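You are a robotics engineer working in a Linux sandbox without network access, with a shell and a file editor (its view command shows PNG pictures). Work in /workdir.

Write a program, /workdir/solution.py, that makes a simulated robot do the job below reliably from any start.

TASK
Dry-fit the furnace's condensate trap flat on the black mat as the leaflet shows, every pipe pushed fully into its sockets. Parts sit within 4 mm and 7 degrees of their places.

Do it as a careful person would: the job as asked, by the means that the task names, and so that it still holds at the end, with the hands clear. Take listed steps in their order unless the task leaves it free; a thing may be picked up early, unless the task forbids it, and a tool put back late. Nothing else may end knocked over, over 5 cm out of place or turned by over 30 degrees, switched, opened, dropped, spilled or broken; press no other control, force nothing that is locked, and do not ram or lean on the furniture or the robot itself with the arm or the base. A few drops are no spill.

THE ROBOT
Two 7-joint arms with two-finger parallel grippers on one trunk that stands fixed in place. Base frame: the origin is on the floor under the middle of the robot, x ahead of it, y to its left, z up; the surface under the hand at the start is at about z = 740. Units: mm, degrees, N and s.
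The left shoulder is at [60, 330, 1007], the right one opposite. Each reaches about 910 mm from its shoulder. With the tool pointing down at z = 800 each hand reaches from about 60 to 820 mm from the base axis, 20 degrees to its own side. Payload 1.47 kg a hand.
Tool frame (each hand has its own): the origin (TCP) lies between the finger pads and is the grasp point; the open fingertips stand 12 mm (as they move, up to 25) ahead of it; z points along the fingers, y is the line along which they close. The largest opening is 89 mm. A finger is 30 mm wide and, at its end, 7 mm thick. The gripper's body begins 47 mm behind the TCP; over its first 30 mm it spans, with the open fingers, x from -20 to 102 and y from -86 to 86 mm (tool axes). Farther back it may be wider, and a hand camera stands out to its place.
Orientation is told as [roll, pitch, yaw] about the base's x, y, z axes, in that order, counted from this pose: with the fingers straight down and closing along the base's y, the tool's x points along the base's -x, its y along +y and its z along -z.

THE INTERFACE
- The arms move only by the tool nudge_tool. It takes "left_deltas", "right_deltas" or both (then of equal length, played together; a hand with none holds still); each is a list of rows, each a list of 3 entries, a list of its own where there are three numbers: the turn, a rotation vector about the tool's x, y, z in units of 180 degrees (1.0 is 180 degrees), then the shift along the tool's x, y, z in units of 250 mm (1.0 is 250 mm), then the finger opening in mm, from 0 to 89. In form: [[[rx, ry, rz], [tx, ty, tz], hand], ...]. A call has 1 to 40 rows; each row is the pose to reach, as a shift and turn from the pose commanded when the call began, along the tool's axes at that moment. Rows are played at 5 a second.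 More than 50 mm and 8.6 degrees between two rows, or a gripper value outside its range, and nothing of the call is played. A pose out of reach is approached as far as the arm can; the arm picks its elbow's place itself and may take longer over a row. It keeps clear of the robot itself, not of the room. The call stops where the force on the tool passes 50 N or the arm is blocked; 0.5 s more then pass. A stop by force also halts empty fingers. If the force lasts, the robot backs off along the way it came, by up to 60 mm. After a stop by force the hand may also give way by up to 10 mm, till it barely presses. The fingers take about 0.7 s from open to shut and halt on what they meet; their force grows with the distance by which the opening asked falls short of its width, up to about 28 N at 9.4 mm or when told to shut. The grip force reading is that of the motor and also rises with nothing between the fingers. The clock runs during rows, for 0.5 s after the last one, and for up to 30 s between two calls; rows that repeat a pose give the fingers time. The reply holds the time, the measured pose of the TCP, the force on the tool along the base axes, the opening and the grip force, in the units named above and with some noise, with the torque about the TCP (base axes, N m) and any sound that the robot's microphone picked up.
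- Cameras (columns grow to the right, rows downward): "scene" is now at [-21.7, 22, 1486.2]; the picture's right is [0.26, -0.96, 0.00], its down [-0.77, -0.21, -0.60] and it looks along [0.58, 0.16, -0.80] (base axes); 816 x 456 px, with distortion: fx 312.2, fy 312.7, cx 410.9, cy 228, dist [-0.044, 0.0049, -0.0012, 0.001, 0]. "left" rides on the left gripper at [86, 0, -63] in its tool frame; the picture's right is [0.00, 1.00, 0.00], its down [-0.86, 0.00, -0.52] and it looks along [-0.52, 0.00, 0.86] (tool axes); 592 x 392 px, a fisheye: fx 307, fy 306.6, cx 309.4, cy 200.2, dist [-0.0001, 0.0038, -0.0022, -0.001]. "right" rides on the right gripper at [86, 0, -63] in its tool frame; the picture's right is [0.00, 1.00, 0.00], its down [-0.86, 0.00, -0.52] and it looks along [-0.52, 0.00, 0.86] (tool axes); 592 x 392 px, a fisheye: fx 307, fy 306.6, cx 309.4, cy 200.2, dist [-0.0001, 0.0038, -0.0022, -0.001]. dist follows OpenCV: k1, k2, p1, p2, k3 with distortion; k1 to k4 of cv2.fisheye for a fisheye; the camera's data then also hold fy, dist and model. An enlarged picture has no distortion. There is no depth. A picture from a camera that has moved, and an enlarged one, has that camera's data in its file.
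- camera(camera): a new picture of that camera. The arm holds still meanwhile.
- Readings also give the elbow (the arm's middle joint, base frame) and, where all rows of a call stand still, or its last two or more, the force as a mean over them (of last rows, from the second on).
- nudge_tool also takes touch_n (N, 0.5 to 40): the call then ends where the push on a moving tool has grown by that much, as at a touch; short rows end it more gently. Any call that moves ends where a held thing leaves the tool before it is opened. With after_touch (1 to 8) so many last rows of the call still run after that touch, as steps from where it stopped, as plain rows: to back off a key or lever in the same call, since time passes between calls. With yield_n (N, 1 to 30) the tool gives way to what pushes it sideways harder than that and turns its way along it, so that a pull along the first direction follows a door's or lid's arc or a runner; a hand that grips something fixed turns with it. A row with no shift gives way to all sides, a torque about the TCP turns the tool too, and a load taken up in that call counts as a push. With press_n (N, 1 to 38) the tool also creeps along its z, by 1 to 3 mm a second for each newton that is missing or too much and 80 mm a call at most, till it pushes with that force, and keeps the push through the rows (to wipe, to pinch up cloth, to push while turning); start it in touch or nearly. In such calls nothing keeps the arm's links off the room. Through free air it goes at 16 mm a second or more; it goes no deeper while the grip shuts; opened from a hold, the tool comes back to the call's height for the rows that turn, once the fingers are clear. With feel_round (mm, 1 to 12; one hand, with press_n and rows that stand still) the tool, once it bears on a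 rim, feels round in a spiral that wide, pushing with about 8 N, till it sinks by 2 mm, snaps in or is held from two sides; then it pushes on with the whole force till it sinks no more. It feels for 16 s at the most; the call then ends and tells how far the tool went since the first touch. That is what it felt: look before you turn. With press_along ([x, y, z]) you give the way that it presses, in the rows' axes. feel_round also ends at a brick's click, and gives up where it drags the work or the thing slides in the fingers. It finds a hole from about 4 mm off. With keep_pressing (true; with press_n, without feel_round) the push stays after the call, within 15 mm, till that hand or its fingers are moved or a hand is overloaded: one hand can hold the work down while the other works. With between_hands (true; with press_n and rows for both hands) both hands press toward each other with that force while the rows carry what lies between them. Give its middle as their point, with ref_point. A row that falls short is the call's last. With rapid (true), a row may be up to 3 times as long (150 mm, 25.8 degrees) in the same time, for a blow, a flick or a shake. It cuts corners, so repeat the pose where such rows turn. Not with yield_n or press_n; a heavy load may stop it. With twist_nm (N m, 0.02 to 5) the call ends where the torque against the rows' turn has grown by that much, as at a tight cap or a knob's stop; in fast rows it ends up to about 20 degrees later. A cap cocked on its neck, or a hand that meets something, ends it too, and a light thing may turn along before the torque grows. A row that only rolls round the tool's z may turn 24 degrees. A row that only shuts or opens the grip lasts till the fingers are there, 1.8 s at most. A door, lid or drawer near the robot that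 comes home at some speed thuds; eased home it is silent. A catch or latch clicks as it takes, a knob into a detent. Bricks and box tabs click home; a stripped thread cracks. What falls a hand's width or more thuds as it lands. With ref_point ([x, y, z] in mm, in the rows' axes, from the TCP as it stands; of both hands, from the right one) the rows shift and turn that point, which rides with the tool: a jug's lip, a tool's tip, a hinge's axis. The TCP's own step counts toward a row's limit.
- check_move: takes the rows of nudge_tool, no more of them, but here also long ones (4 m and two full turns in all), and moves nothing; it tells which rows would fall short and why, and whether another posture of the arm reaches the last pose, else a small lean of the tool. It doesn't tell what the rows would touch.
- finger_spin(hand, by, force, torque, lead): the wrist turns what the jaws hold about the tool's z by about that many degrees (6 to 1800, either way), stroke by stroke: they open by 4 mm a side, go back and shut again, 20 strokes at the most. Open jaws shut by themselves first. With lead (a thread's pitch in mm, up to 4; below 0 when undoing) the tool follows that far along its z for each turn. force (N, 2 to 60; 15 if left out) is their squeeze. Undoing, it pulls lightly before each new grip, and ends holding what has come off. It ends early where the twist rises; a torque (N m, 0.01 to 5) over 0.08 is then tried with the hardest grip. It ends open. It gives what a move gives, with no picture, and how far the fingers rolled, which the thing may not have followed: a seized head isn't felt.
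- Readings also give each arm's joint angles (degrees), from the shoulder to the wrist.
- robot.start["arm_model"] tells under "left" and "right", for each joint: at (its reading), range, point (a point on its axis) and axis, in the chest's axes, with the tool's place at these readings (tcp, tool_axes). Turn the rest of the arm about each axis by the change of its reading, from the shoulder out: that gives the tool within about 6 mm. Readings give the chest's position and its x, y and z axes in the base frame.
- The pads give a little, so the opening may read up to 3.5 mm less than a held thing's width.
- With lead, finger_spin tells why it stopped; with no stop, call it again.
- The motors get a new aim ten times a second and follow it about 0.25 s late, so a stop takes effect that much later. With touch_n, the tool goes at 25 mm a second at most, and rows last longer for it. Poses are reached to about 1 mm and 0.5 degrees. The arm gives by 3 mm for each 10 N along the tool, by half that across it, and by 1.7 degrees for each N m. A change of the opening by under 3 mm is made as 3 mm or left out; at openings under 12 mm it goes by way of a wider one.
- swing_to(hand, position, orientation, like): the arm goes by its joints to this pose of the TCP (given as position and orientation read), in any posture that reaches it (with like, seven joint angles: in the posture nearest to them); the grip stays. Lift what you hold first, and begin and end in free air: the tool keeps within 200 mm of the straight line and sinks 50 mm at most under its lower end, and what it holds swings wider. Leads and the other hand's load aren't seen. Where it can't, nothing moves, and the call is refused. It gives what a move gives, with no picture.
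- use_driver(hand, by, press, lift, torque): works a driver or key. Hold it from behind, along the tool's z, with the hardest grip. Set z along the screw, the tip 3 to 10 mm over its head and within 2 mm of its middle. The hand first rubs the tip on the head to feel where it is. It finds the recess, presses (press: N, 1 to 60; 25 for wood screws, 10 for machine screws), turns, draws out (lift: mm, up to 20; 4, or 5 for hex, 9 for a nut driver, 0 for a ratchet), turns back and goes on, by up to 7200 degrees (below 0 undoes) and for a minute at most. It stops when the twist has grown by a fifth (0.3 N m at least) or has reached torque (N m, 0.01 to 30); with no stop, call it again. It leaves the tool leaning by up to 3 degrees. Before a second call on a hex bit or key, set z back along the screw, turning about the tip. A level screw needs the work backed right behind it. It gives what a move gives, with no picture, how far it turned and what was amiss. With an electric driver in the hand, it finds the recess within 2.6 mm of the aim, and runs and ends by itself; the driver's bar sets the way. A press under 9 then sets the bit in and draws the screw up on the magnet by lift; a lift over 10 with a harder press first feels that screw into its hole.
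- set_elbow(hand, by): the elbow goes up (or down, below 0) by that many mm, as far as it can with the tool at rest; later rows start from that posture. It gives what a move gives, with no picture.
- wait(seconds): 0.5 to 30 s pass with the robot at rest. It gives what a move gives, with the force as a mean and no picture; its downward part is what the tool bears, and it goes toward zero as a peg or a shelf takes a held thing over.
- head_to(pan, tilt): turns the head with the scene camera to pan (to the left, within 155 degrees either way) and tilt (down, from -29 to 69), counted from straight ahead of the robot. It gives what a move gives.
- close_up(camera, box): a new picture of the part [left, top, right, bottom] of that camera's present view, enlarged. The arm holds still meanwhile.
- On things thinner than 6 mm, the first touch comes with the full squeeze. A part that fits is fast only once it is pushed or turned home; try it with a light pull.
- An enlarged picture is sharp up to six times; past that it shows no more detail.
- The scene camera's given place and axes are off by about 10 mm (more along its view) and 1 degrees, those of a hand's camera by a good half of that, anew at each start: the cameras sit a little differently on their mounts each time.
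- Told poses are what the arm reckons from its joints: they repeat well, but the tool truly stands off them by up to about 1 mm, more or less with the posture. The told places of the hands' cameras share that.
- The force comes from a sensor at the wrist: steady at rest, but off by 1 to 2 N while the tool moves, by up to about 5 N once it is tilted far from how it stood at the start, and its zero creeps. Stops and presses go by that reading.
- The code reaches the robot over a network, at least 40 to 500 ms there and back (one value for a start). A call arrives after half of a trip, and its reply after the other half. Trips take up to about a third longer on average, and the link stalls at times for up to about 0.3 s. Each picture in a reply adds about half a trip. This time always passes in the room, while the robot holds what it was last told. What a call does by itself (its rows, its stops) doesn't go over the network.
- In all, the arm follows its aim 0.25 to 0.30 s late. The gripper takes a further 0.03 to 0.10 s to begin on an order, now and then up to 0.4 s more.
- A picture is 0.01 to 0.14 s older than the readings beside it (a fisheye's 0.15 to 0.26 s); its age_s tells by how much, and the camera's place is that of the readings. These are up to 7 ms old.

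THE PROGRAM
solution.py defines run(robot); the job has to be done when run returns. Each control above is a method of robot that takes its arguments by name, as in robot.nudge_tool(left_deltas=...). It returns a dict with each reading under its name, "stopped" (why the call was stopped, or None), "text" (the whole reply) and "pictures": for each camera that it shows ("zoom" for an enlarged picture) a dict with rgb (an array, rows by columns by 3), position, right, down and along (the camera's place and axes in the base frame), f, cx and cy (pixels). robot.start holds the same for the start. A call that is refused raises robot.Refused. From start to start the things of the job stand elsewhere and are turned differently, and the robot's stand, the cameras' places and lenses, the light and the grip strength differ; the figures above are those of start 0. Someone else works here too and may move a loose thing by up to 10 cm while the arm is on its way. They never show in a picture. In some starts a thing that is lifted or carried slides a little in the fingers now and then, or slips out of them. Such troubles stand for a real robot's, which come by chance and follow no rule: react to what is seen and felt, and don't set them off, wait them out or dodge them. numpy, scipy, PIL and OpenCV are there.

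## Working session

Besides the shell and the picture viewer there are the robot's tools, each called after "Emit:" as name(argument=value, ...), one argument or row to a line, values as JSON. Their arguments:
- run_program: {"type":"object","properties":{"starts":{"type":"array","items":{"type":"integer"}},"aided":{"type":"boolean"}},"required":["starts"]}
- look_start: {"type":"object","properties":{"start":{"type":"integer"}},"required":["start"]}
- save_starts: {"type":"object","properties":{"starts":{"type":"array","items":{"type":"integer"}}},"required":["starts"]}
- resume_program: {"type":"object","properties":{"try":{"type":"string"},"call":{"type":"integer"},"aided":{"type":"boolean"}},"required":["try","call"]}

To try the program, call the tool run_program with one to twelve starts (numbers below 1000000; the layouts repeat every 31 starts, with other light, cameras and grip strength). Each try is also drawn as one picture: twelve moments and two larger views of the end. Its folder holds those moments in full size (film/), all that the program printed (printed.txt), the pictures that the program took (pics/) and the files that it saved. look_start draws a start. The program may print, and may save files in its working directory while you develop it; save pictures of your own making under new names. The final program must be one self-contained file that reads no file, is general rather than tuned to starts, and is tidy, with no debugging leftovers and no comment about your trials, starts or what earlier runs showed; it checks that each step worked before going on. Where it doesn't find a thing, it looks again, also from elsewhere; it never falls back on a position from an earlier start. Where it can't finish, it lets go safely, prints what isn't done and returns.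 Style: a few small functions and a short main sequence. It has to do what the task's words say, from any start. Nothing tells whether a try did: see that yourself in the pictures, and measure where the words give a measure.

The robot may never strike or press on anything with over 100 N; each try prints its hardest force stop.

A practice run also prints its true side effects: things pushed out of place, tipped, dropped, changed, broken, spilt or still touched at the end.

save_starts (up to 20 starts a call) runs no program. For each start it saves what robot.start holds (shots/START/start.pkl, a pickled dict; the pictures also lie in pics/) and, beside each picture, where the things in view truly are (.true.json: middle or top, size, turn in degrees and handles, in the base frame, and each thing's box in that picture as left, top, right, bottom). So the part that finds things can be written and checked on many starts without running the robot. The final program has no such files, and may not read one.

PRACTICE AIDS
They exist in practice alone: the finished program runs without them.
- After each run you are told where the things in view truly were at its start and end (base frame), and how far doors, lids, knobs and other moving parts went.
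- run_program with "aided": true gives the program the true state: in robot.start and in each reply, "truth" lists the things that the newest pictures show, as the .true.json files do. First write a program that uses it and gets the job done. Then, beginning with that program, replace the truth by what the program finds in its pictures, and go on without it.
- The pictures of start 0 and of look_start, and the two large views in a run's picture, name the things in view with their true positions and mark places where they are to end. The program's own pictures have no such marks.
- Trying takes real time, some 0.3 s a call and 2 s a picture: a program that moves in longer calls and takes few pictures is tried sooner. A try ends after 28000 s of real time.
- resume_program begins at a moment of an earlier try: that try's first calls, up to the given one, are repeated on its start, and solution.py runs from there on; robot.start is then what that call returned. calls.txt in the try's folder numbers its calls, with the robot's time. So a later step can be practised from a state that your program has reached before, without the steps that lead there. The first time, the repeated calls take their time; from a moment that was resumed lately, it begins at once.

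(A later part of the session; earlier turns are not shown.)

```bash
cd /workdir && ls && wc -l p_*.py && cat p_geom.py
```

```text
__pycache__
build.sh
exp.py
lib0.py
old
p_arm.py
p_dev.py
p_geom.py
p_job.py
p_plan.py
p_vision.py
pics
runs
shots
solution.py
start0
tmp
  134 p_arm.py
   91 p_dev.py
  140 p_geom.py
  473 p_job.py
  202 p_plan.py
  258 p_vision.py
 1298 total
"""Dry-fit the condensate trap on the mat, in the order of the leaflet's steps.

Every part is first laid on the mat in front of its socket and measured there. One hand then
slides it in to the stop while the other backs the trap, and a picture tells whether it sits.
Lengths are in mm and angles in degrees. A pose on the mat is an array (x, y, yaw).
"""
from collections import namedtuple
from dataclasses import dataclass
from itertools import islice, product

import cv2
import numpy as np
from scipy.ndimage import distance_transform_edt, gaussian_filter1d, map_coordinates
from scipy.optimize import least_squares
from scipy.spatial.transform import Rotation

MAT_Z = 740.0
PIPE_R, FITTING_R = 13.0, 16.6
AXIS_Z = MAT_Z + FITTING_R
SOCKET_DEPTH = 19.0


# ---------------------------------------------------------------- geometry

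def wrap(angle):
    return (angle + 180) % 360 - 180


def unit(angle):
    return np.array([np.cos(np.radians(angle)), np.sin(np.radians(angle))])


def bearing(vector):
    return np.degrees(np.arctan2(vector[1], vector[0]))


def turn(axes, angles):
    return Rotation.from_euler(axes, angles, degrees=True).as_matrix()


def frame(position, axes=np.eye(3)):
    pose = np.eye(4)
    pose[:3, :3], pose[:3, 3] = axes, position
    return pose


def transform(pose, points):
    """Points given relative to a pose on the mat, in the base frame; heights are kept."""
    points = np.array(points, float)
    points[..., :2] = pose[:2] + points[..., :2] @ np.array([unit(pose[2]), unit(pose[2] + 90)])
    return points


def compose(pose, local):
    return transform(pose, local) + (0, 0, pose[2])


def invert(pose):
    return compose(np.array([0, 0, -pose[2]]), (-pose[0], -pose[1], 0))


# ---------------------------------------------------------------- the parts

def ring(centre, direction, radius):
    angles = np.linspace(0, 2 * np.pi, 40, endpoint=False)
    across = np.outer(np.cos(angles), unit(direction + 90))
    return np.c_[np.array(centre) + radius * across, radius * np.sin(angles)]


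def tube(direction, *stations):
    """A convex body of revolution, from (distance along its axis, radius) pairs."""
    return np.vstack([ring(at * unit(direction), direction, radius) for at, radius in stations])


def barrel(direction, start, end, radius=FITTING_R):
    return tube(direction, (start, radius), (end, radius))


# pieces: convex bodies about the axis; twin: the turn after which it looks the same;
# grips, for carrying: (x, y, direction in which the fingers close, width);
# handle: how far ahead of its origin the part is gripped while it is pushed home
Kind = namedtuple("Kind", "pieces radius colour twin grips handle")


def pipe(length, colour):
    spots = sorted({0, length / 2 - 20, 20 - length / 2}, key=abs)
    return Kind([barrel(0, -length / 2, length / 2, PIPE_R)], PIPE_R, colour, 180,
                [(x, 0, 90, 26) for x in spots] + [(0, 0, 0, length)] * (length < 70), -12)


def tee(colour):
    return Kind([barrel(90, -36, 36), barrel(0, 0, 36)], FITTING_R, colour, 360,
                [(9.7, 0, 0, 52.6), (0, 0, 90, 72)], -36)


def elbow():
    bend = [ring(10 - 10 * unit(a), a + 90, 16) for a in range(0, 91, 15)]
    bend = np.vstack(bend + [ring((17, 0), 0, 16), ring((0, 17), 90, 16)])
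    return Kind([bend, barrel(0, 17, 36), barrel(90, 17, 36)], FITTING_R, "white", 360,
                [(10, 4, 0, 52), (4, 10, 90, 52)], 36)


def end_fitting(pieces, colour):
    """A cap, adapter or barb: its mouth is at x = -12."""
    length = max(piece[:, 0].max() for piece in pieces) + 12
    return Kind(pieces, FITTING_R, colour, 360, [(0, 0, 90, 33), (length / 2 - 12, 0, 0, length)], 0)


KINDS = {
    "grey tee": tee("grey"),
    "white tee": tee("white"),
    "elbow": elbow(),
    "long pipe": pipe(130, "red"),
    "medium pipe": pipe(90, "blue"),
    "short pipe": pipe(60, "white"),
    "cap": end_fitting([tube(0, (-12, FITTING_R), (9.3, FITTING_R), (12, 13.5))], "white"),
    "adapter": end_fitting([barrel(0, -12, 15.5), barrel(0, 15, 33, 12.8)], "white"),
    "barb": end_fitting([barrel(0, -12, 12), tube(0, (11, 8), (30, 8), (36, 7))], "orange"),
}


@dataclass(eq=False)
class Part:
    kind: str
    pose: np.ndarray
    fitted: bool = False
    support: float = 0.0
    merit: float = 0.0

    def height(self):
        return AXIS_Z if self.fitted else MAT_Z + KINDS[self.kind].radius

    def pieces(self):
        return [transform(self.pose, piece) + (0, 0, self.height())
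                for piece in KINDS[self.kind].pieces]

    def at(self, pose):
        return Part(self.kind, np.array(pose, float), self.fitted)
```

```bash
cd /workdir && cat p_vision.py
```

```text
# ---------------------------------------------------------------- seeing

class View:
    """A picture of a hand camera, with the camera's pose corrected by a mounting error."""

    def __init__(self, picture, mounting=np.zeros(6)):
        self.picture = picture
        self.rgb = cv2.GaussianBlur(picture["rgb"].astype(np.float32), (0, 0), 0.6)
        self.light = 0.5 * (self.rgb.max(axis=2) + self.rgb.mean(axis=2))
        self.mount(mounting)

    def mount(self, error):
        told = np.column_stack([self.picture[key] for key in ("right", "down", "along")])
        self.eye = self.picture["position"] + told @ error[:3]
        self.axes = told @ Rotation.from_rotvec(error[3:], degrees=True).as_matrix()

    def pixels(self, xy, z):
        ray = (np.concatenate([xy, np.full_like(xy[..., :1], z)], -1) - self.eye) @ self.axes
        radial = np.hypot(ray[..., 0], ray[..., 1]) + 1e-9
        angle = np.arctan2(radial, ray[..., 2])
        scale = angle * np.polyval([*self.picture["dist"][3::-1], 1], angle ** 2) / radial
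        return (self.picture["cx"] + self.picture["f"] * scale * ray[..., 0],
                self.picture["cy"] + self.picture["fy"] * scale * ray[..., 1])

    def sample(self, image, xy, z=AXIS_Z):
        col, row = self.pixels(xy, z)
        return cv2.remap(image, col.astype(np.float32), row.astype(np.float32), cv2.INTER_LINEAR)

    def shows(self, xy, z=AXIS_Z):
        """Whether points lie in the picture, clear of its dark corners and the open fingers."""
        col, row = self.pixels(xy, z)
        rows, cols = self.light.shape
        aside, below = np.abs(col - self.picture["cx"]), row - self.picture["cy"]
        fingers = (below > 45) & (aside > 92) & (aside < 135 + below) | (below > 150)
        return ((col > 3) & (col < cols - 4) & (row > 3) & (row < rows - 4)
                & (np.hypot(aside, below) < 300) & ~fingers)

    def flatten(self, points, z=AXIS_Z):
        """Where the rays through the points meet the level z."""
        scale = (z - self.eye[2]) / (points[..., 2:] - self.eye[2])
        return self.eye[:2] + (points[..., :2] - self.eye[:2]) * scale

    def slant(self, xy):
        return np.degrees(np.arctan2(np.linalg.norm(xy - self.eye[:2], axis=-1), self.eye[2] - AXIS_Z))

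    def holds(self, part, slant):
        """Whether the picture shows the whole part, from no more than this slant."""
        return self.slant(part.pose[:2]) < slant and self.shows(self.flatten(np.vstack(part.pieces()))).all()


def hull(view, piece):
    """The corners of a convex piece's outline, and the outward normal of each side."""
    flat = view.flatten(piece)
    order = cv2.convexHull(flat.astype(np.float32), returnPoints=False)[:, 0]
    corners = flat[order]
    sides = np.roll(corners, -1, 0) - corners
    lengths = np.linalg.norm(sides, axis=1) + 1e-9
    return corners, sides[:, ::-1] * (1, -1) / lengths[:, None], lengths


def outline(view, parts, others=()):
    """Points, 2 mm apart, and normals of the parts' joint outline where it shows against the mat."""
    own = [hull(view, piece) for part in parts for piece in part.pieces()]
    hulls = own + [hull(view, piece) for part in others for piece in part.pieces()]
    points, normals, source = [], [], []
    for index, (corners, side_normals, lengths) in enumerate(own):
        ends = np.r_[0, np.cumsum(lengths)]
        along = np.arange(1, ends[-1], 2.0)
        closed = np.vstack([corners, corners[:1]])
        points.append(np.column_stack([np.interp(along, ends, axis) for axis in closed.T]))
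        normals.append(side_normals[np.searchsorted(ends, along) - 1])
        source.append(np.full(len(along), index))
    points, normals, source = map(np.concatenate, (points, normals, source))
    probes = points + 1.5 * normals
    keep = view.shows(probes)
    for index, (corners, side_normals, _) in enumerate(hulls):
        outside = (probes @ side_normals.T - np.sum(corners * side_normals, 1)).max(axis=1) > 0
        keep &= outside | (source == index)
    return points[keep], normals[keep]


def edges(view, points, normals, reach):
    """The offset along each normal to the nearest clear drop in brightness, and its contrast."""
    offsets = np.arange(-reach - 1, reach + 1.01, 0.25)
    profile = view.sample(view.light, points[:, None] + offsets[:, None] * normals[:, None])
    drop = -gaussian_filter1d(profile, 1.5, axis=1, order=1) * 4
    merit = np.sqrt(np.maximum(drop, 0)) * np.exp(-0.35 * (offsets / reach) ** 2)
    peaks = (drop[:, 1:-1] >= drop[:, :-2]) & (drop[:, 1:-1] > drop[:, 2:])
    best = 1 + np.argmax(merit[:, 1:-1] * peaks, axis=1)
    before, at, after = (drop[np.arange(len(best)), best + k] for k in (-1, 0, 1))
    shift = np.clip(0.5 * (before - after) / np.minimum(before - 2 * at + after, -1e-6), -0.5, 0.5)
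    pixel = np.linalg.norm(np.r_[points.mean(0), AXIS_Z] - view.eye) / view.picture["f"]
    contrast = at * peaks.any(axis=1) * pixel / np.median(profile[:, -1] + 5)
    return offsets[best] + 0.25 * shift, contrast


Fit = namedtuple("Fit", "motion support length")


def fit(view, parts, others=(), reaches=(8, 5, 3, 2, 1.5)):
    """The motion on the mat that lays the parts' outline, as one body, on the picture's edges.

    support is the share of the outline that then lies on an edge, length how much of it shows.
    """
    motion = np.zeros(3)
    for reach in reaches:
        points, normals = outline(view, [part.at(compose(motion, part.pose)) for part in parts], others)
        if len(points) < 20:
            return Fit(motion, 0.0, 0.0)
        offsets, contrast = edges(view, points, normals, reach)
        centre = points.mean(0)
        arm = points - centre
        design = np.c_[normals, (arm[:, 0] * normals[:, 1] - arm[:, 1] * normals[:, 0]) / 30, np.ones(len(arm))]
        step = np.zeros(4)
        for scale in (reach, reach / 2, reach / 4, reach / 4):
            weight = np.clip(contrast / 0.1, 0, 1) / (1 + ((offsets - design @ step) / scale) ** 2)
            step = np.linalg.solve(design.T * weight @ design + np.diag([0.2, 0.2, 0.2, 8]),
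                                   design.T * weight @ offsets)
        about_centre = compose(np.r_[centre + step[:2], np.degrees(step[2] / 30)], np.r_[-centre, 0])
        motion = compose(about_centre, motion)
    on_edge = (np.abs(offsets - design @ step) < 1.0) & (contrast > 0.03)
    return Fit(motion, on_edge.mean(), 2.0 * len(points))


def colour_of(view, part):
    """The colour of a part's top at its middle, where the pipes have their bands."""
    def top(x, y):
        spots = transform(part.pose, [(x + dx, y + dy, 0) for dx in (-2, 0, 2) for dy in (-3, 0, 3)])
        spots[:, 2] = part.height() + KINDS[part.kind].radius
        return np.median(view.sample(view.rgb, view.flatten(spots)[None])[0], axis=0)

    around = part.pose[:2] + np.array([r * unit(a) for r in (50, 65) for a in range(0, 360, 10)])
    mat = view.sample(view.rgb, around[None])[0][view.shows(around)]
    red, green, blue = top(*((4, 4) if part.kind == "elbow" else (0, 0))) / np.percentile(mat, 40, axis=0)
    if blue > 1.5 * red:
        return "blue"
    if red > 1.6 * blue:
        return "orange" if green > 1.3 * blue else "red"
    return "white" if green > 3.0 else "grey"


def footprint(pieces, origin, shape, cell):
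    """The pieces seen from straight above, on a grid whose rows run along x."""
    image = np.zeros(shape, np.uint8)
    for piece in pieces:
        corners = np.round((piece[:, 1::-1] - origin[::-1]) / cell * 8).astype(np.int32)
        cv2.fillConvexPoly(image, cv2.convexHull(corners), 1, shift=3)
    return image


def grid(origin, shape, cell):
    return origin + cell * np.stack(np.indices(shape), -1)


def top_view(view, cell=2.5):
    """A grid on the mat under the camera, and how clearly each cell is lighter than the mat."""
    half = int(1.1 * (view.eye[2] - AXIS_Z) / cell)
    xy = grid(view.eye[:2] - half * cell, (2 * half, 2 * half), cell)
    shown = view.shows(xy)
    light = view.sample(view.light, xy)
    level = np.percentile(light[shown], 30)
    mat = np.where(shown, np.minimum(light, 1.5 * level), level) * 100 / level
    mat = cv2.medianBlur(mat.astype(np.uint8), 45) * level / 100
    return xy, (np.clip((light / mat - 1.1) / 0.25, 0, 1) * shown).astype(np.float32)


def matches(top, pieces, yaws, cell=2.5):
    """Rough poses at which a shape lies on what is lighter than the mat."""
    xy, lighter = top
    half = int((np.linalg.norm(np.vstack(pieces)[:, :2], axis=1).max() + 12) / cell)
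    scores = []
    for yaw in yaws:
        turned = [transform(np.array([0, 0, yaw]), piece) for piece in pieces]
        body = footprint(turned, np.full(2, -half * cell), (2 * half + 1,) * 2, cell)
        away = distance_transform_edt(1 - body) * cell
        border = (away > 2) & (away < 9)
        scores.append(cv2.filter2D(lighter, -1, body / body.sum() - border / border.sum()))
    best, which = np.max(scores, axis=0), np.argmax(scores, axis=0)
    peaks = np.argwhere((best > 0.36) & (best == cv2.dilate(best, np.ones((11, 11)))))
    return [np.r_[xy[row, col], yaws[which[row, col]]] for row, col in peaks]


def overlap(first, second):
    if np.linalg.norm(first.pose[:2] - second.pose[:2]) > 130:
        return False
    origin = first.pose[:2] - 80
    one, other = (footprint(part.pieces(), origin, (80, 80), 2) for part in (first, second))
    return np.sum(one & other) * 4 > 160


def disjoint(parts, taken=()):
    """Those of the parts, best first, that lie neither on a better one nor on a taken one."""
    chosen = []
    for part in sorted(parts, key=lambda part: -part.merit):
        if not any(overlap(part, other) for other in [*taken, *chosen]):
            chosen.append(part)
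    return chosen


def refine(view, part, others=()):
    """The part laid on the picture's edges; its merit is the outline on an edge less twice the rest."""
    result = fit(view, [part], others)
    placed = part.at(compose(result.motion, part.pose))
    placed.support, placed.merit = result.support, result.length * (3 * result.support - 2) + 30
    return placed


def detect(view, known=()):
    """The loose parts that a picture shows whole."""
    top, found = top_view(view), []
    for name, kind in KINDS.items():
        for pose in matches(top, kind.pieces, np.arange(0, kind.twin, 15)):
            if not view.holds(Part(name, pose), 39) or not disjoint([Part(name, pose)], known):
                continue
            for flip in {"cap": (0, 45, 90, 135), "adapter": (0, 180)}.get(name, (0,)):
                part = refine(view, Part(name, pose + (0, 0, flip)), known)
                if part.support > 0.62 and view.holds(part, 37) and colour_of(view, part) == kind.colour:
                    found.append(part)
    return disjoint(found)


def faces_open_end(view, cap):
    """Whether the cap's end toward the camera is its mouth: a bore is lit below and dark above."""
    end = 12 * np.sign((view.eye[:2] - cap.pose[:2]) @ unit(cap.pose[2]))

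    def brightness(heights):
        spots = transform(cap.pose, [(end, y, AXIS_Z + z) for y in (-4, 0, 4) for z in heights])
        return np.median(view.sample(view.light, view.flatten(spots)[None]))

    return brightness((-10, -8, -6)) > brightness((2, 4, 6))


def calibrate(views):
    """The camera's mounting error that makes the views agree on where the parts are."""
    seen = [(view, part) for view in views for part in detect(view) if part.support > 0.85]
    rays = [(np.r_[part.pose[:2], part.height()] - view.eye) @ view.axes for view, part in seen]
    kinds = np.array([part.kind for _, part in seen])
    alike = np.triu(kinds[:, None] == kinds, 1)

    def offsets(error):
        for view in views:
            view.mount(error)
        spots = np.array([view.flatten(view.eye + view.axes @ ray, part.height())
                          for (view, part), ray in zip(seen, rays)]).reshape(-1, 2)
        return spots[:, None] - spots

    def misfit(error, pairs, scale):
        apart = offsets(error)[pairs].ravel()
        return np.r_[apart / (1 + (apart / scale) ** 2) ** 0.25, 0.6 * error / (5, 5, 8, 0.5, 0.5, 0.5)]

    error = np.zeros(6)
    for gate, scale in ((45, 3), (12, 1), (3, 0.7)):
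        pairs = alike & (np.linalg.norm(offsets(error), axis=2) < gate)
        error = least_squares(misfit, error, args=(pairs, scale)).x
    offsets(error)
    return error
```

```bash
cd /workdir && cat p_arm.py p_plan.py
```

```text
# ---------------------------------------------------------------- the hands
# A hand's pose is an array (x, y, z, heading, lean). The heading points to the camera's side,
# and a positive lean tips the gripper's body that way.

DOWN = np.diag([-1.0, 1.0, -1.0])
CAMERA = np.array([86.0, 0.0, -63.0])
FINGER_HALF_WIDTH, FINGER_THICKNESS = 15.0, 13.0
BODY = np.array([(x, y * side, z) for side in (1, -1) for x, y, z in (
    (-15, 30, 25), (15, 30, 25), (-20, 86, -47), (20, 86, -47), (110, 25, -47), (115, 25, -90),
    (-57, 40, -93), (-45, 45, -250), (45, 45, -250))], float)


class Trouble(Exception):
    """A step did not go as planned."""


def tool_axes(pose):
    return turn("z", pose[3] - 180) @ DOWN @ turn("y", -pose[4])


def tool_points(pose, points):
    return pose[:3] + points @ tool_axes(pose).T


def raised(pose, height):
    return pose + (0, 0, height, 0, 0)


def shifted(pose, offset):
    return pose + np.r_[offset, 0, 0, 0]


def low_pose(spot, height, heading, lean, opening, gap=2.0):
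    """The pose with the fingertips just over the mat and the fingers' middle through a point."""
    tip = np.interp(opening, [26, 33, 45, 53, 60, 70, 89], [25.5, 25, 23.8, 22.6, 21.4, 19.2, 12.5])
    tilt = np.radians(lean)
    z = MAT_Z + gap + tip * np.cos(tilt) + FINGER_HALF_WIDTH * abs(np.sin(tilt))
    return np.r_[spot + unit(heading) * (z - height) * np.tan(tilt), z, heading, lean]


def camera_pose(eye, heading, lean):
    pose = np.r_[eye, heading, lean].astype(float)
    pose[:3] -= tool_axes(pose) @ CAMERA
    return pose


class Hand:
    def __init__(self, robot, readings, name):
        self.robot, self.readings, self.name = robot, readings, name
        self.side = 1 if name == "left" else -1
        self.shoulder = np.array([60.0, 330.0 * self.side, 1007.0])
        self.rest = np.array([380.0, 420.0 * self.side, 1000.0, 0.0, 0.0])
        self.opening = 89.0
        self.mounting = np.zeros(6)
        self.source = None  # where it last took hold of a part

    def read(self, name):
        return np.array(self.readings[f"{self.name}_{name}"], float)

    def axes(self):
        return turn("xyz", self.read("orientation")) @ DOWN

    def pose(self):
        axes = self.axes()
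        return np.r_[self.read("position"), bearing(axes[:, 1]) + 90, bearing(-axes[2, ::-2])]

    def twist(self, pose):
        """The wrist's turn from pointing the camera away from the shoulder."""
        return wrap(pose[3] - bearing(pose[:2] - self.shoulder[:2]))

    def slack(self, pose):
        """How much farther the arm could stretch."""
        wrist = tool_points(pose, np.array([0, 0, -247.0])) - self.shoulder
        return 648 - np.hypot(np.linalg.norm(wrist[:2]) - 76, wrist[2])

    def between(self, start, goal, step=45):
        """Poses on the straight way, with the wrist turning the way that does not wind it up."""
        change = goal - start
        swing = bearing(goal[:2] - self.shoulder[:2]) - bearing(start[:2] - self.shoulder[:2])
        change[3] = self.twist(goal) - self.twist(start) + swing
        count = int(max(np.linalg.norm(change[:3]) / step, np.hypot(*change[3:]) / 7.5)) + 1
        return [start + change * k / count for k in range(1, count + 1)]

    def play(self, rows, **options):
        rows = [[list(map(float, spin)), list(map(float, shift)), float(self.opening)] for spin, shift in rows]
        self.readings.update(self.robot.nudge_tool(**{f"{self.name}_deltas": rows}, **options))
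        if self.readings["stopped"] and "touch_n" not in options:
            raise Trouble(f"the {self.name} hand was stopped: {self.readings['stopped']}")

    def move(self, *goals, opening=None, step=45, settle=0, **options):
        self.opening = self.opening if opening is None else opening
        path = [self.pose()]
        for goal in goals:
            path += self.between(path[-1], goal, step)
        path = path[1:] + path[-1:] * settle
        for first in range(0, len(path), 40):
            position, axes = self.read("position"), self.axes()
            self.play([(Rotation.from_matrix(axes.T @ tool_axes(pose)).as_rotvec() / np.pi,
                        (pose[:3] - position) @ axes / 250) for pose in path[first:first + 40]], **options)
            if self.readings["stopped"]:
                break
        if "touch_n" not in options and np.linalg.norm(self.read("position") - goals[-1][:3]) > 12:
            raise Trouble(f"the {self.name} hand did not reach its goal")

    def trim(self, goal):
        """Take out what is left between the hand and its goal."""
        for _ in range(3):
            error = self.pose() - goal
            if np.linalg.norm(error[:3]) < 0.5 and abs(wrap(error[3])) < 0.4:
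                return
            self.move(goal, settle=2)

    def shift(self, offset, settle=2):
        """Move on from the commanded pose, so that a push that is already there is kept."""
        count = int(np.linalg.norm(offset) / 5) + 1
        steps = [min(k / count, 1) for k in range(1, count + 1 + settle)]
        self.play([(np.zeros(3), share * offset @ self.axes() / 250) for share in steps])

    def set_opening(self, opening):
        self.opening = opening
        self.shift(np.zeros(3), settle=1)

    def holds(self, width):
        return abs(self.read("opening") - width + 1) < 4.5 and self.read("gripper_force") > 8

    def swing_to_rest(self):
        self.readings.update(self.robot.swing_to(
            hand=self.name, position=self.rest[:3].tolist(), orientation=[0, 0, -180],
            like=[-15, -15, 0, 115, 0, 80, 0]))

    def picture(self):
        return View(self.robot.camera(camera=self.name)["pictures"][self.name], self.mounting)


# ---------------------------------------------------------------- the leaflet's steps
# In the trap's frame: where each part sits, the number of the step whose part takes it, the way it
# is pushed, and the spot at the far end of that straight run where the other hand backs it.

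Step = namedtuple("Step", "kind place host push backstop")
STEPS = [
    Step("grey tee", (0, 0, 90), None, 0, (36, 0)),
    Step("long pipe", (-82, 0, 0), 0, 0, (36, 0)),
    Step("elbow", (-164, 0, -90), 1, 0, (36, 0)),
    Step("short pipe", (-164, -47, 90), 2, 90, (-164, 16)),
    Step("elbow", (-164, -94, 0), 3, 90, (-164, 16)),
    Step("medium pipe", (-102, -94, 0), 4, 180, (-180, -94)),
    Step("white tee", (-40, -94, -90), 5, 180, (-180, -94)),
    Step("short pipe", (-40, -141, -90), 6, 90, (-40, -77.4)),
    Step("medium pipe", (22, -94, 0), 6, 180, (-180, -94)),
    Step("short pipe", (0, 47, 90), 0, -90, (0, -16.6)),
    Step("short pipe", (47, 0, 0), 0, 180, (-180, 0)),
    Step("adapter", (0, 70, 90), 9, -90, (0, -16.6)),
    Step("cap", (70, 0, 0), 10, 180, (-180, 0)),
    Step("barb", (-40, -164, -90), 7, 90, (-40, -77.4)),
]
RUN_ENDS = [STEPS[number] for number in (4, 8, 11, 12, 13)]
TRAP_MIDDLE = (-50, -48)
STAGING_GAP = SOCKET_DEPTH + 11


def seated(trap, step, gap=0.0):
    """The step's part in the trap, or drawn out of its seat by gap."""
    back = np.r_[gap * unit(step.push), 0]
    return Part(step.kind, compose(trap, step.place - back), fitted=gap < SOCKET_DEPTH)


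def host_of(step):
    return None if step.host is None else STEPS[step.host]


def droops(step):
    """Whether the step's fitting goes on a pipe so long that its free end has sunk to the mat."""
    return host_of(step).kind in ("long pipe", "medium pipe")


def line_of(part, step):
    """The pose of a step's part, turned to face the way that it is pushed."""
    return part.pose + (0, 0, step.push - step.place[2])


def ends(step):
    """How far the step's part reaches behind and ahead of its origin, along the push."""
    along = np.vstack(seated(np.zeros(3), step).pieces())[:, :2] @ unit(step.push)
    return np.array([along.min(), along.max()]) - step.place[:2] @ unit(step.push)


def on_line(trap, step, along):
    """The point that lies this far ahead of the step's seat."""
    return transform(line_of(seated(trap, step), step), (along, 0))


def offset(trap, step, part):
    """How far a part lies out of its seat, to the left of it, and turned from it."""
    along, aside, spin = compose(invert(line_of(seated(trap, step), step)), line_of(part, step))
    return np.array([-along, aside, wrap(spin)])


# ---------------------------------------------------------------- planning

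class Table:
    """A map of the mat, and of the leaflet and whatever else stands behind it."""
    ORIGIN, SHAPE, CELL = np.array([220.0, -800.0]), (340, 640), 2.5

    def __init__(self, views):
        xy = grid(self.ORIGIN, self.SHAPE, self.CELL)
        votes = np.zeros(self.SHAPE)
        for view in views:
            light, shown = view.sample(view.light, xy, MAT_Z), view.shows(xy, MAT_Z)
            level = np.percentile(light[shown & (view.slant(xy) < 35)], 35)
            votes += shown * np.where(light < 1.5 * level, 1, -1)
        mat = cv2.morphologyEx(np.uint8(votes >= 0), cv2.MORPH_CLOSE, np.ones((21, 21)))
        mat = cv2.morphologyEx(np.pad(mat, 1), cv2.MORPH_OPEN, np.ones((81, 81)))[1:-1, 1:-1] > 0
        self.near_edge = xy[np.argmax(mat[:, np.abs(xy[0, :, 1]) < 450].mean(axis=1) > 0.7), 0, 0]
        mat &= xy[..., 0] >= self.near_edge
        wall = ~mat & (xy[..., 0] > self.near_edge + 200)
        self.from_edge = distance_transform_edt(mat) * self.CELL
        self.from_wall = (distance_transform_edt(~wall) - distance_transform_edt(wall)) * self.CELL

    def read(self, image, points):
        return map_coordinates(image, ((points[:, :2] - self.ORIGIN) / self.CELL).T, order=1, mode="nearest")

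    def on_mat(self, part):
        """How far the part lies inside the mat's rim."""
        return self.read(self.from_edge, np.vstack(part.pieces())).min()

    def headroom(self, pose):
        """How far a hand stays from the leaflet, which leans back."""
        points = tool_points(pose, BODY)
        return (self.read(self.from_wall, points) + 0.4 * (points[:, 2] - MAT_Z)).min()

    def room(self, parts):
        """A function that tells how far some points stay from these parts."""
        taken = footprint([piece for part in parts for piece in part.pieces()], self.ORIGIN, self.SHAPE, self.CELL)
        distances = cv2.distanceTransform(1 - taken, cv2.DIST_L2, 5) * self.CELL
        return lambda points: self.read(distances, points).min()

    def strain(self, hand, pose):
        """A cost that grows as a pose nears the arm's limits or the leaflet, and is infinite beyond."""
        margins = np.array([hand.slack(pose) - 8, 2 * (160 - abs(hand.twist(pose))), 2 * (self.headroom(pose) - 6)])
        return np.inf if margins.min() < 0 else np.sum(np.maximum(40 - margins, 0) ** 2) / 40


def finger_points(pose, opening):
    """The outline of the fingers up to the height of the parts."""
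    return tool_points(pose, np.array([(x, side * (opening / 2 + y), z) for side in (1, -1) for z in (24, -8)
                                       for x in (-15, 0, 15) for y in (0, FINGER_THICKNESS)]))


def grip_pose(part, grip, flip, lean):
    x, y, closing, width = grip
    return low_pose(transform(part.pose, (x, y)), part.height(), part.pose[2] + closing + flip, lean, width)


Carry = namedtuple("Carry", "cost hand width pick place")


def carries(table, hands, part, goal, room):
    """The ways to take a part and lay it down at a pose, best first."""
    kind, ways = KINDS[part.kind], []
    for hand, grip, flip, lean in product(hands, kind.grips, (90, -90), (0, -10, 10, -19, 19, -28)):
        def cost(pose):
            gap = room(finger_points(pose, grip[3] + 12))
            return np.inf if gap < 1 else table.strain(hand, pose) + 3 * max(8 - gap, 0)

        pick = grip_pose(part, grip, flip, lean)
        pick_cost = cost(pick) + abs(lean) + 5 * kind.grips.index(grip)
        for twin in range(0, 360, kind.twin) if np.isfinite(pick_cost) else ():
            place = grip_pose(part.at(goal + (0, 0, twin)), grip, flip, lean)
            effort = abs(hand.twist(place) - hand.twist(pick)) / 20 - hand.slack(pick) / 30
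            ways.append(Carry(pick_cost + cost(place) + effort, hand, grip[3], pick, place))
    return sorted((way for way in ways if np.isfinite(way.cost)), key=lambda way: way.cost)


def free_poses(table, part, room, near):
    """Poses on the mat with room all round the part, the nearest first."""
    spots = grid(np.array([table.near_edge + 60, -520]), (12, 36), 30).reshape(-1, 2)
    for spot in sorted(spots, key=lambda spot: np.linalg.norm(spot - near)):
        for spin in (0, 45, -45, 90, -90):
            laid = part.at(np.r_[spot, part.pose[2] + spin])
            if table.on_mat(laid) > 40 and room(np.vstack([*laid.pieces(), laid.pose])) > 30:
                yield laid.pose


def reach_toward(pose, way):
    """How far the gripper's body stands out from the TCP along a way on the mat."""
    return ((tool_points(pose, BODY)[:, :2] - pose[:2]) @ way).max()


class Joint(namedtuple("Joint", "step pusher holder flip lean hold_flip hold_lean lift_lean")):
    """Which hand does what at a step, and how it stands."""

    def grip(self, part):
        """The pusher's pose across the part's axis."""
        line, kind = line_of(part, self.step), KINDS[part.kind]
        return low_pose(transform(line, (kind.handle, 0)), part.height(), line[2] + self.flip, self.lean,
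                        2 * kind.radius)

    def backing(self, trap, clearance=0.0):
        """The holder's pose with the sides of its fingers at the backstop."""
        push = trap[2] + self.step.push
        behind = FINGER_HALF_WIDTH / np.cos(np.radians(self.hold_lean)) + clearance
        return low_pose(transform(trap, self.step.backstop) + behind * unit(push), AXIS_Z,
                        push + self.hold_flip, self.hold_lean, 0)

    def lifting(self, pipe, level=False):
        """The holder's grip on a drooping pipe, near its socket: as it lies, or with the pipe tipped level."""
        line, length = line_of(pipe, host_of(self.step)), np.ptp(ends(host_of(self.step)))
        arm, slope = SOCKET_DEPTH + 21, (FITTING_R - PIPE_R) / length
        pose = low_pose(transform(line, (length / 2 - arm, 0)), AXIS_Z, line[2], self.lift_lean, 2 * PIPE_R)
        return pose + level * np.array([0, 0, arm * slope, 0, np.degrees(slope)])


def plan_joint(table, hands, trap, step):
    """The roles and postures that keep the hands farthest from each other and from their limits."""
    way = unit(trap[2] + step.push)

    def meeting(joint, grip, hold):
        apart = (hold[:2] - grip[:2]) @ way - reach_toward(grip, way) - reach_toward(hold, -way)
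        if apart < 12 or (grip[1] - hold[1]) * joint.pusher.side < -60:
            return np.inf
        return table.strain(joint.holder, hold) + 1.5 * max(45 - apart, 0)

    def cost(joint):
        total = meeting(joint, joint.grip(seated(trap, step)), joint.backing(trap))
        if droops(step):
            total += meeting(joint, joint.grip(seated(trap, step, 8)), joint.lifting(seated(trap, host_of(step))))
        total += table.strain(joint.pusher, joint.grip(seated(trap, step, STAGING_GAP)))
        return total + abs(joint.lean) + 2 * abs(joint.hold_lean) + joint.lift_lean

    postures = list(product((180, 0), (0, 8, -8, 16), (0, 180), (0, 9, -9), (0, 9, 18) if droops(step) else (0,)))
    best = min((Joint(step, *pair, *posture) for pair in (hands, hands[::-1]) for posture in postures), key=cost)
    if np.isinf(cost(best)):
        raise Trouble("the hands cannot both get at the joint")
    return best
```

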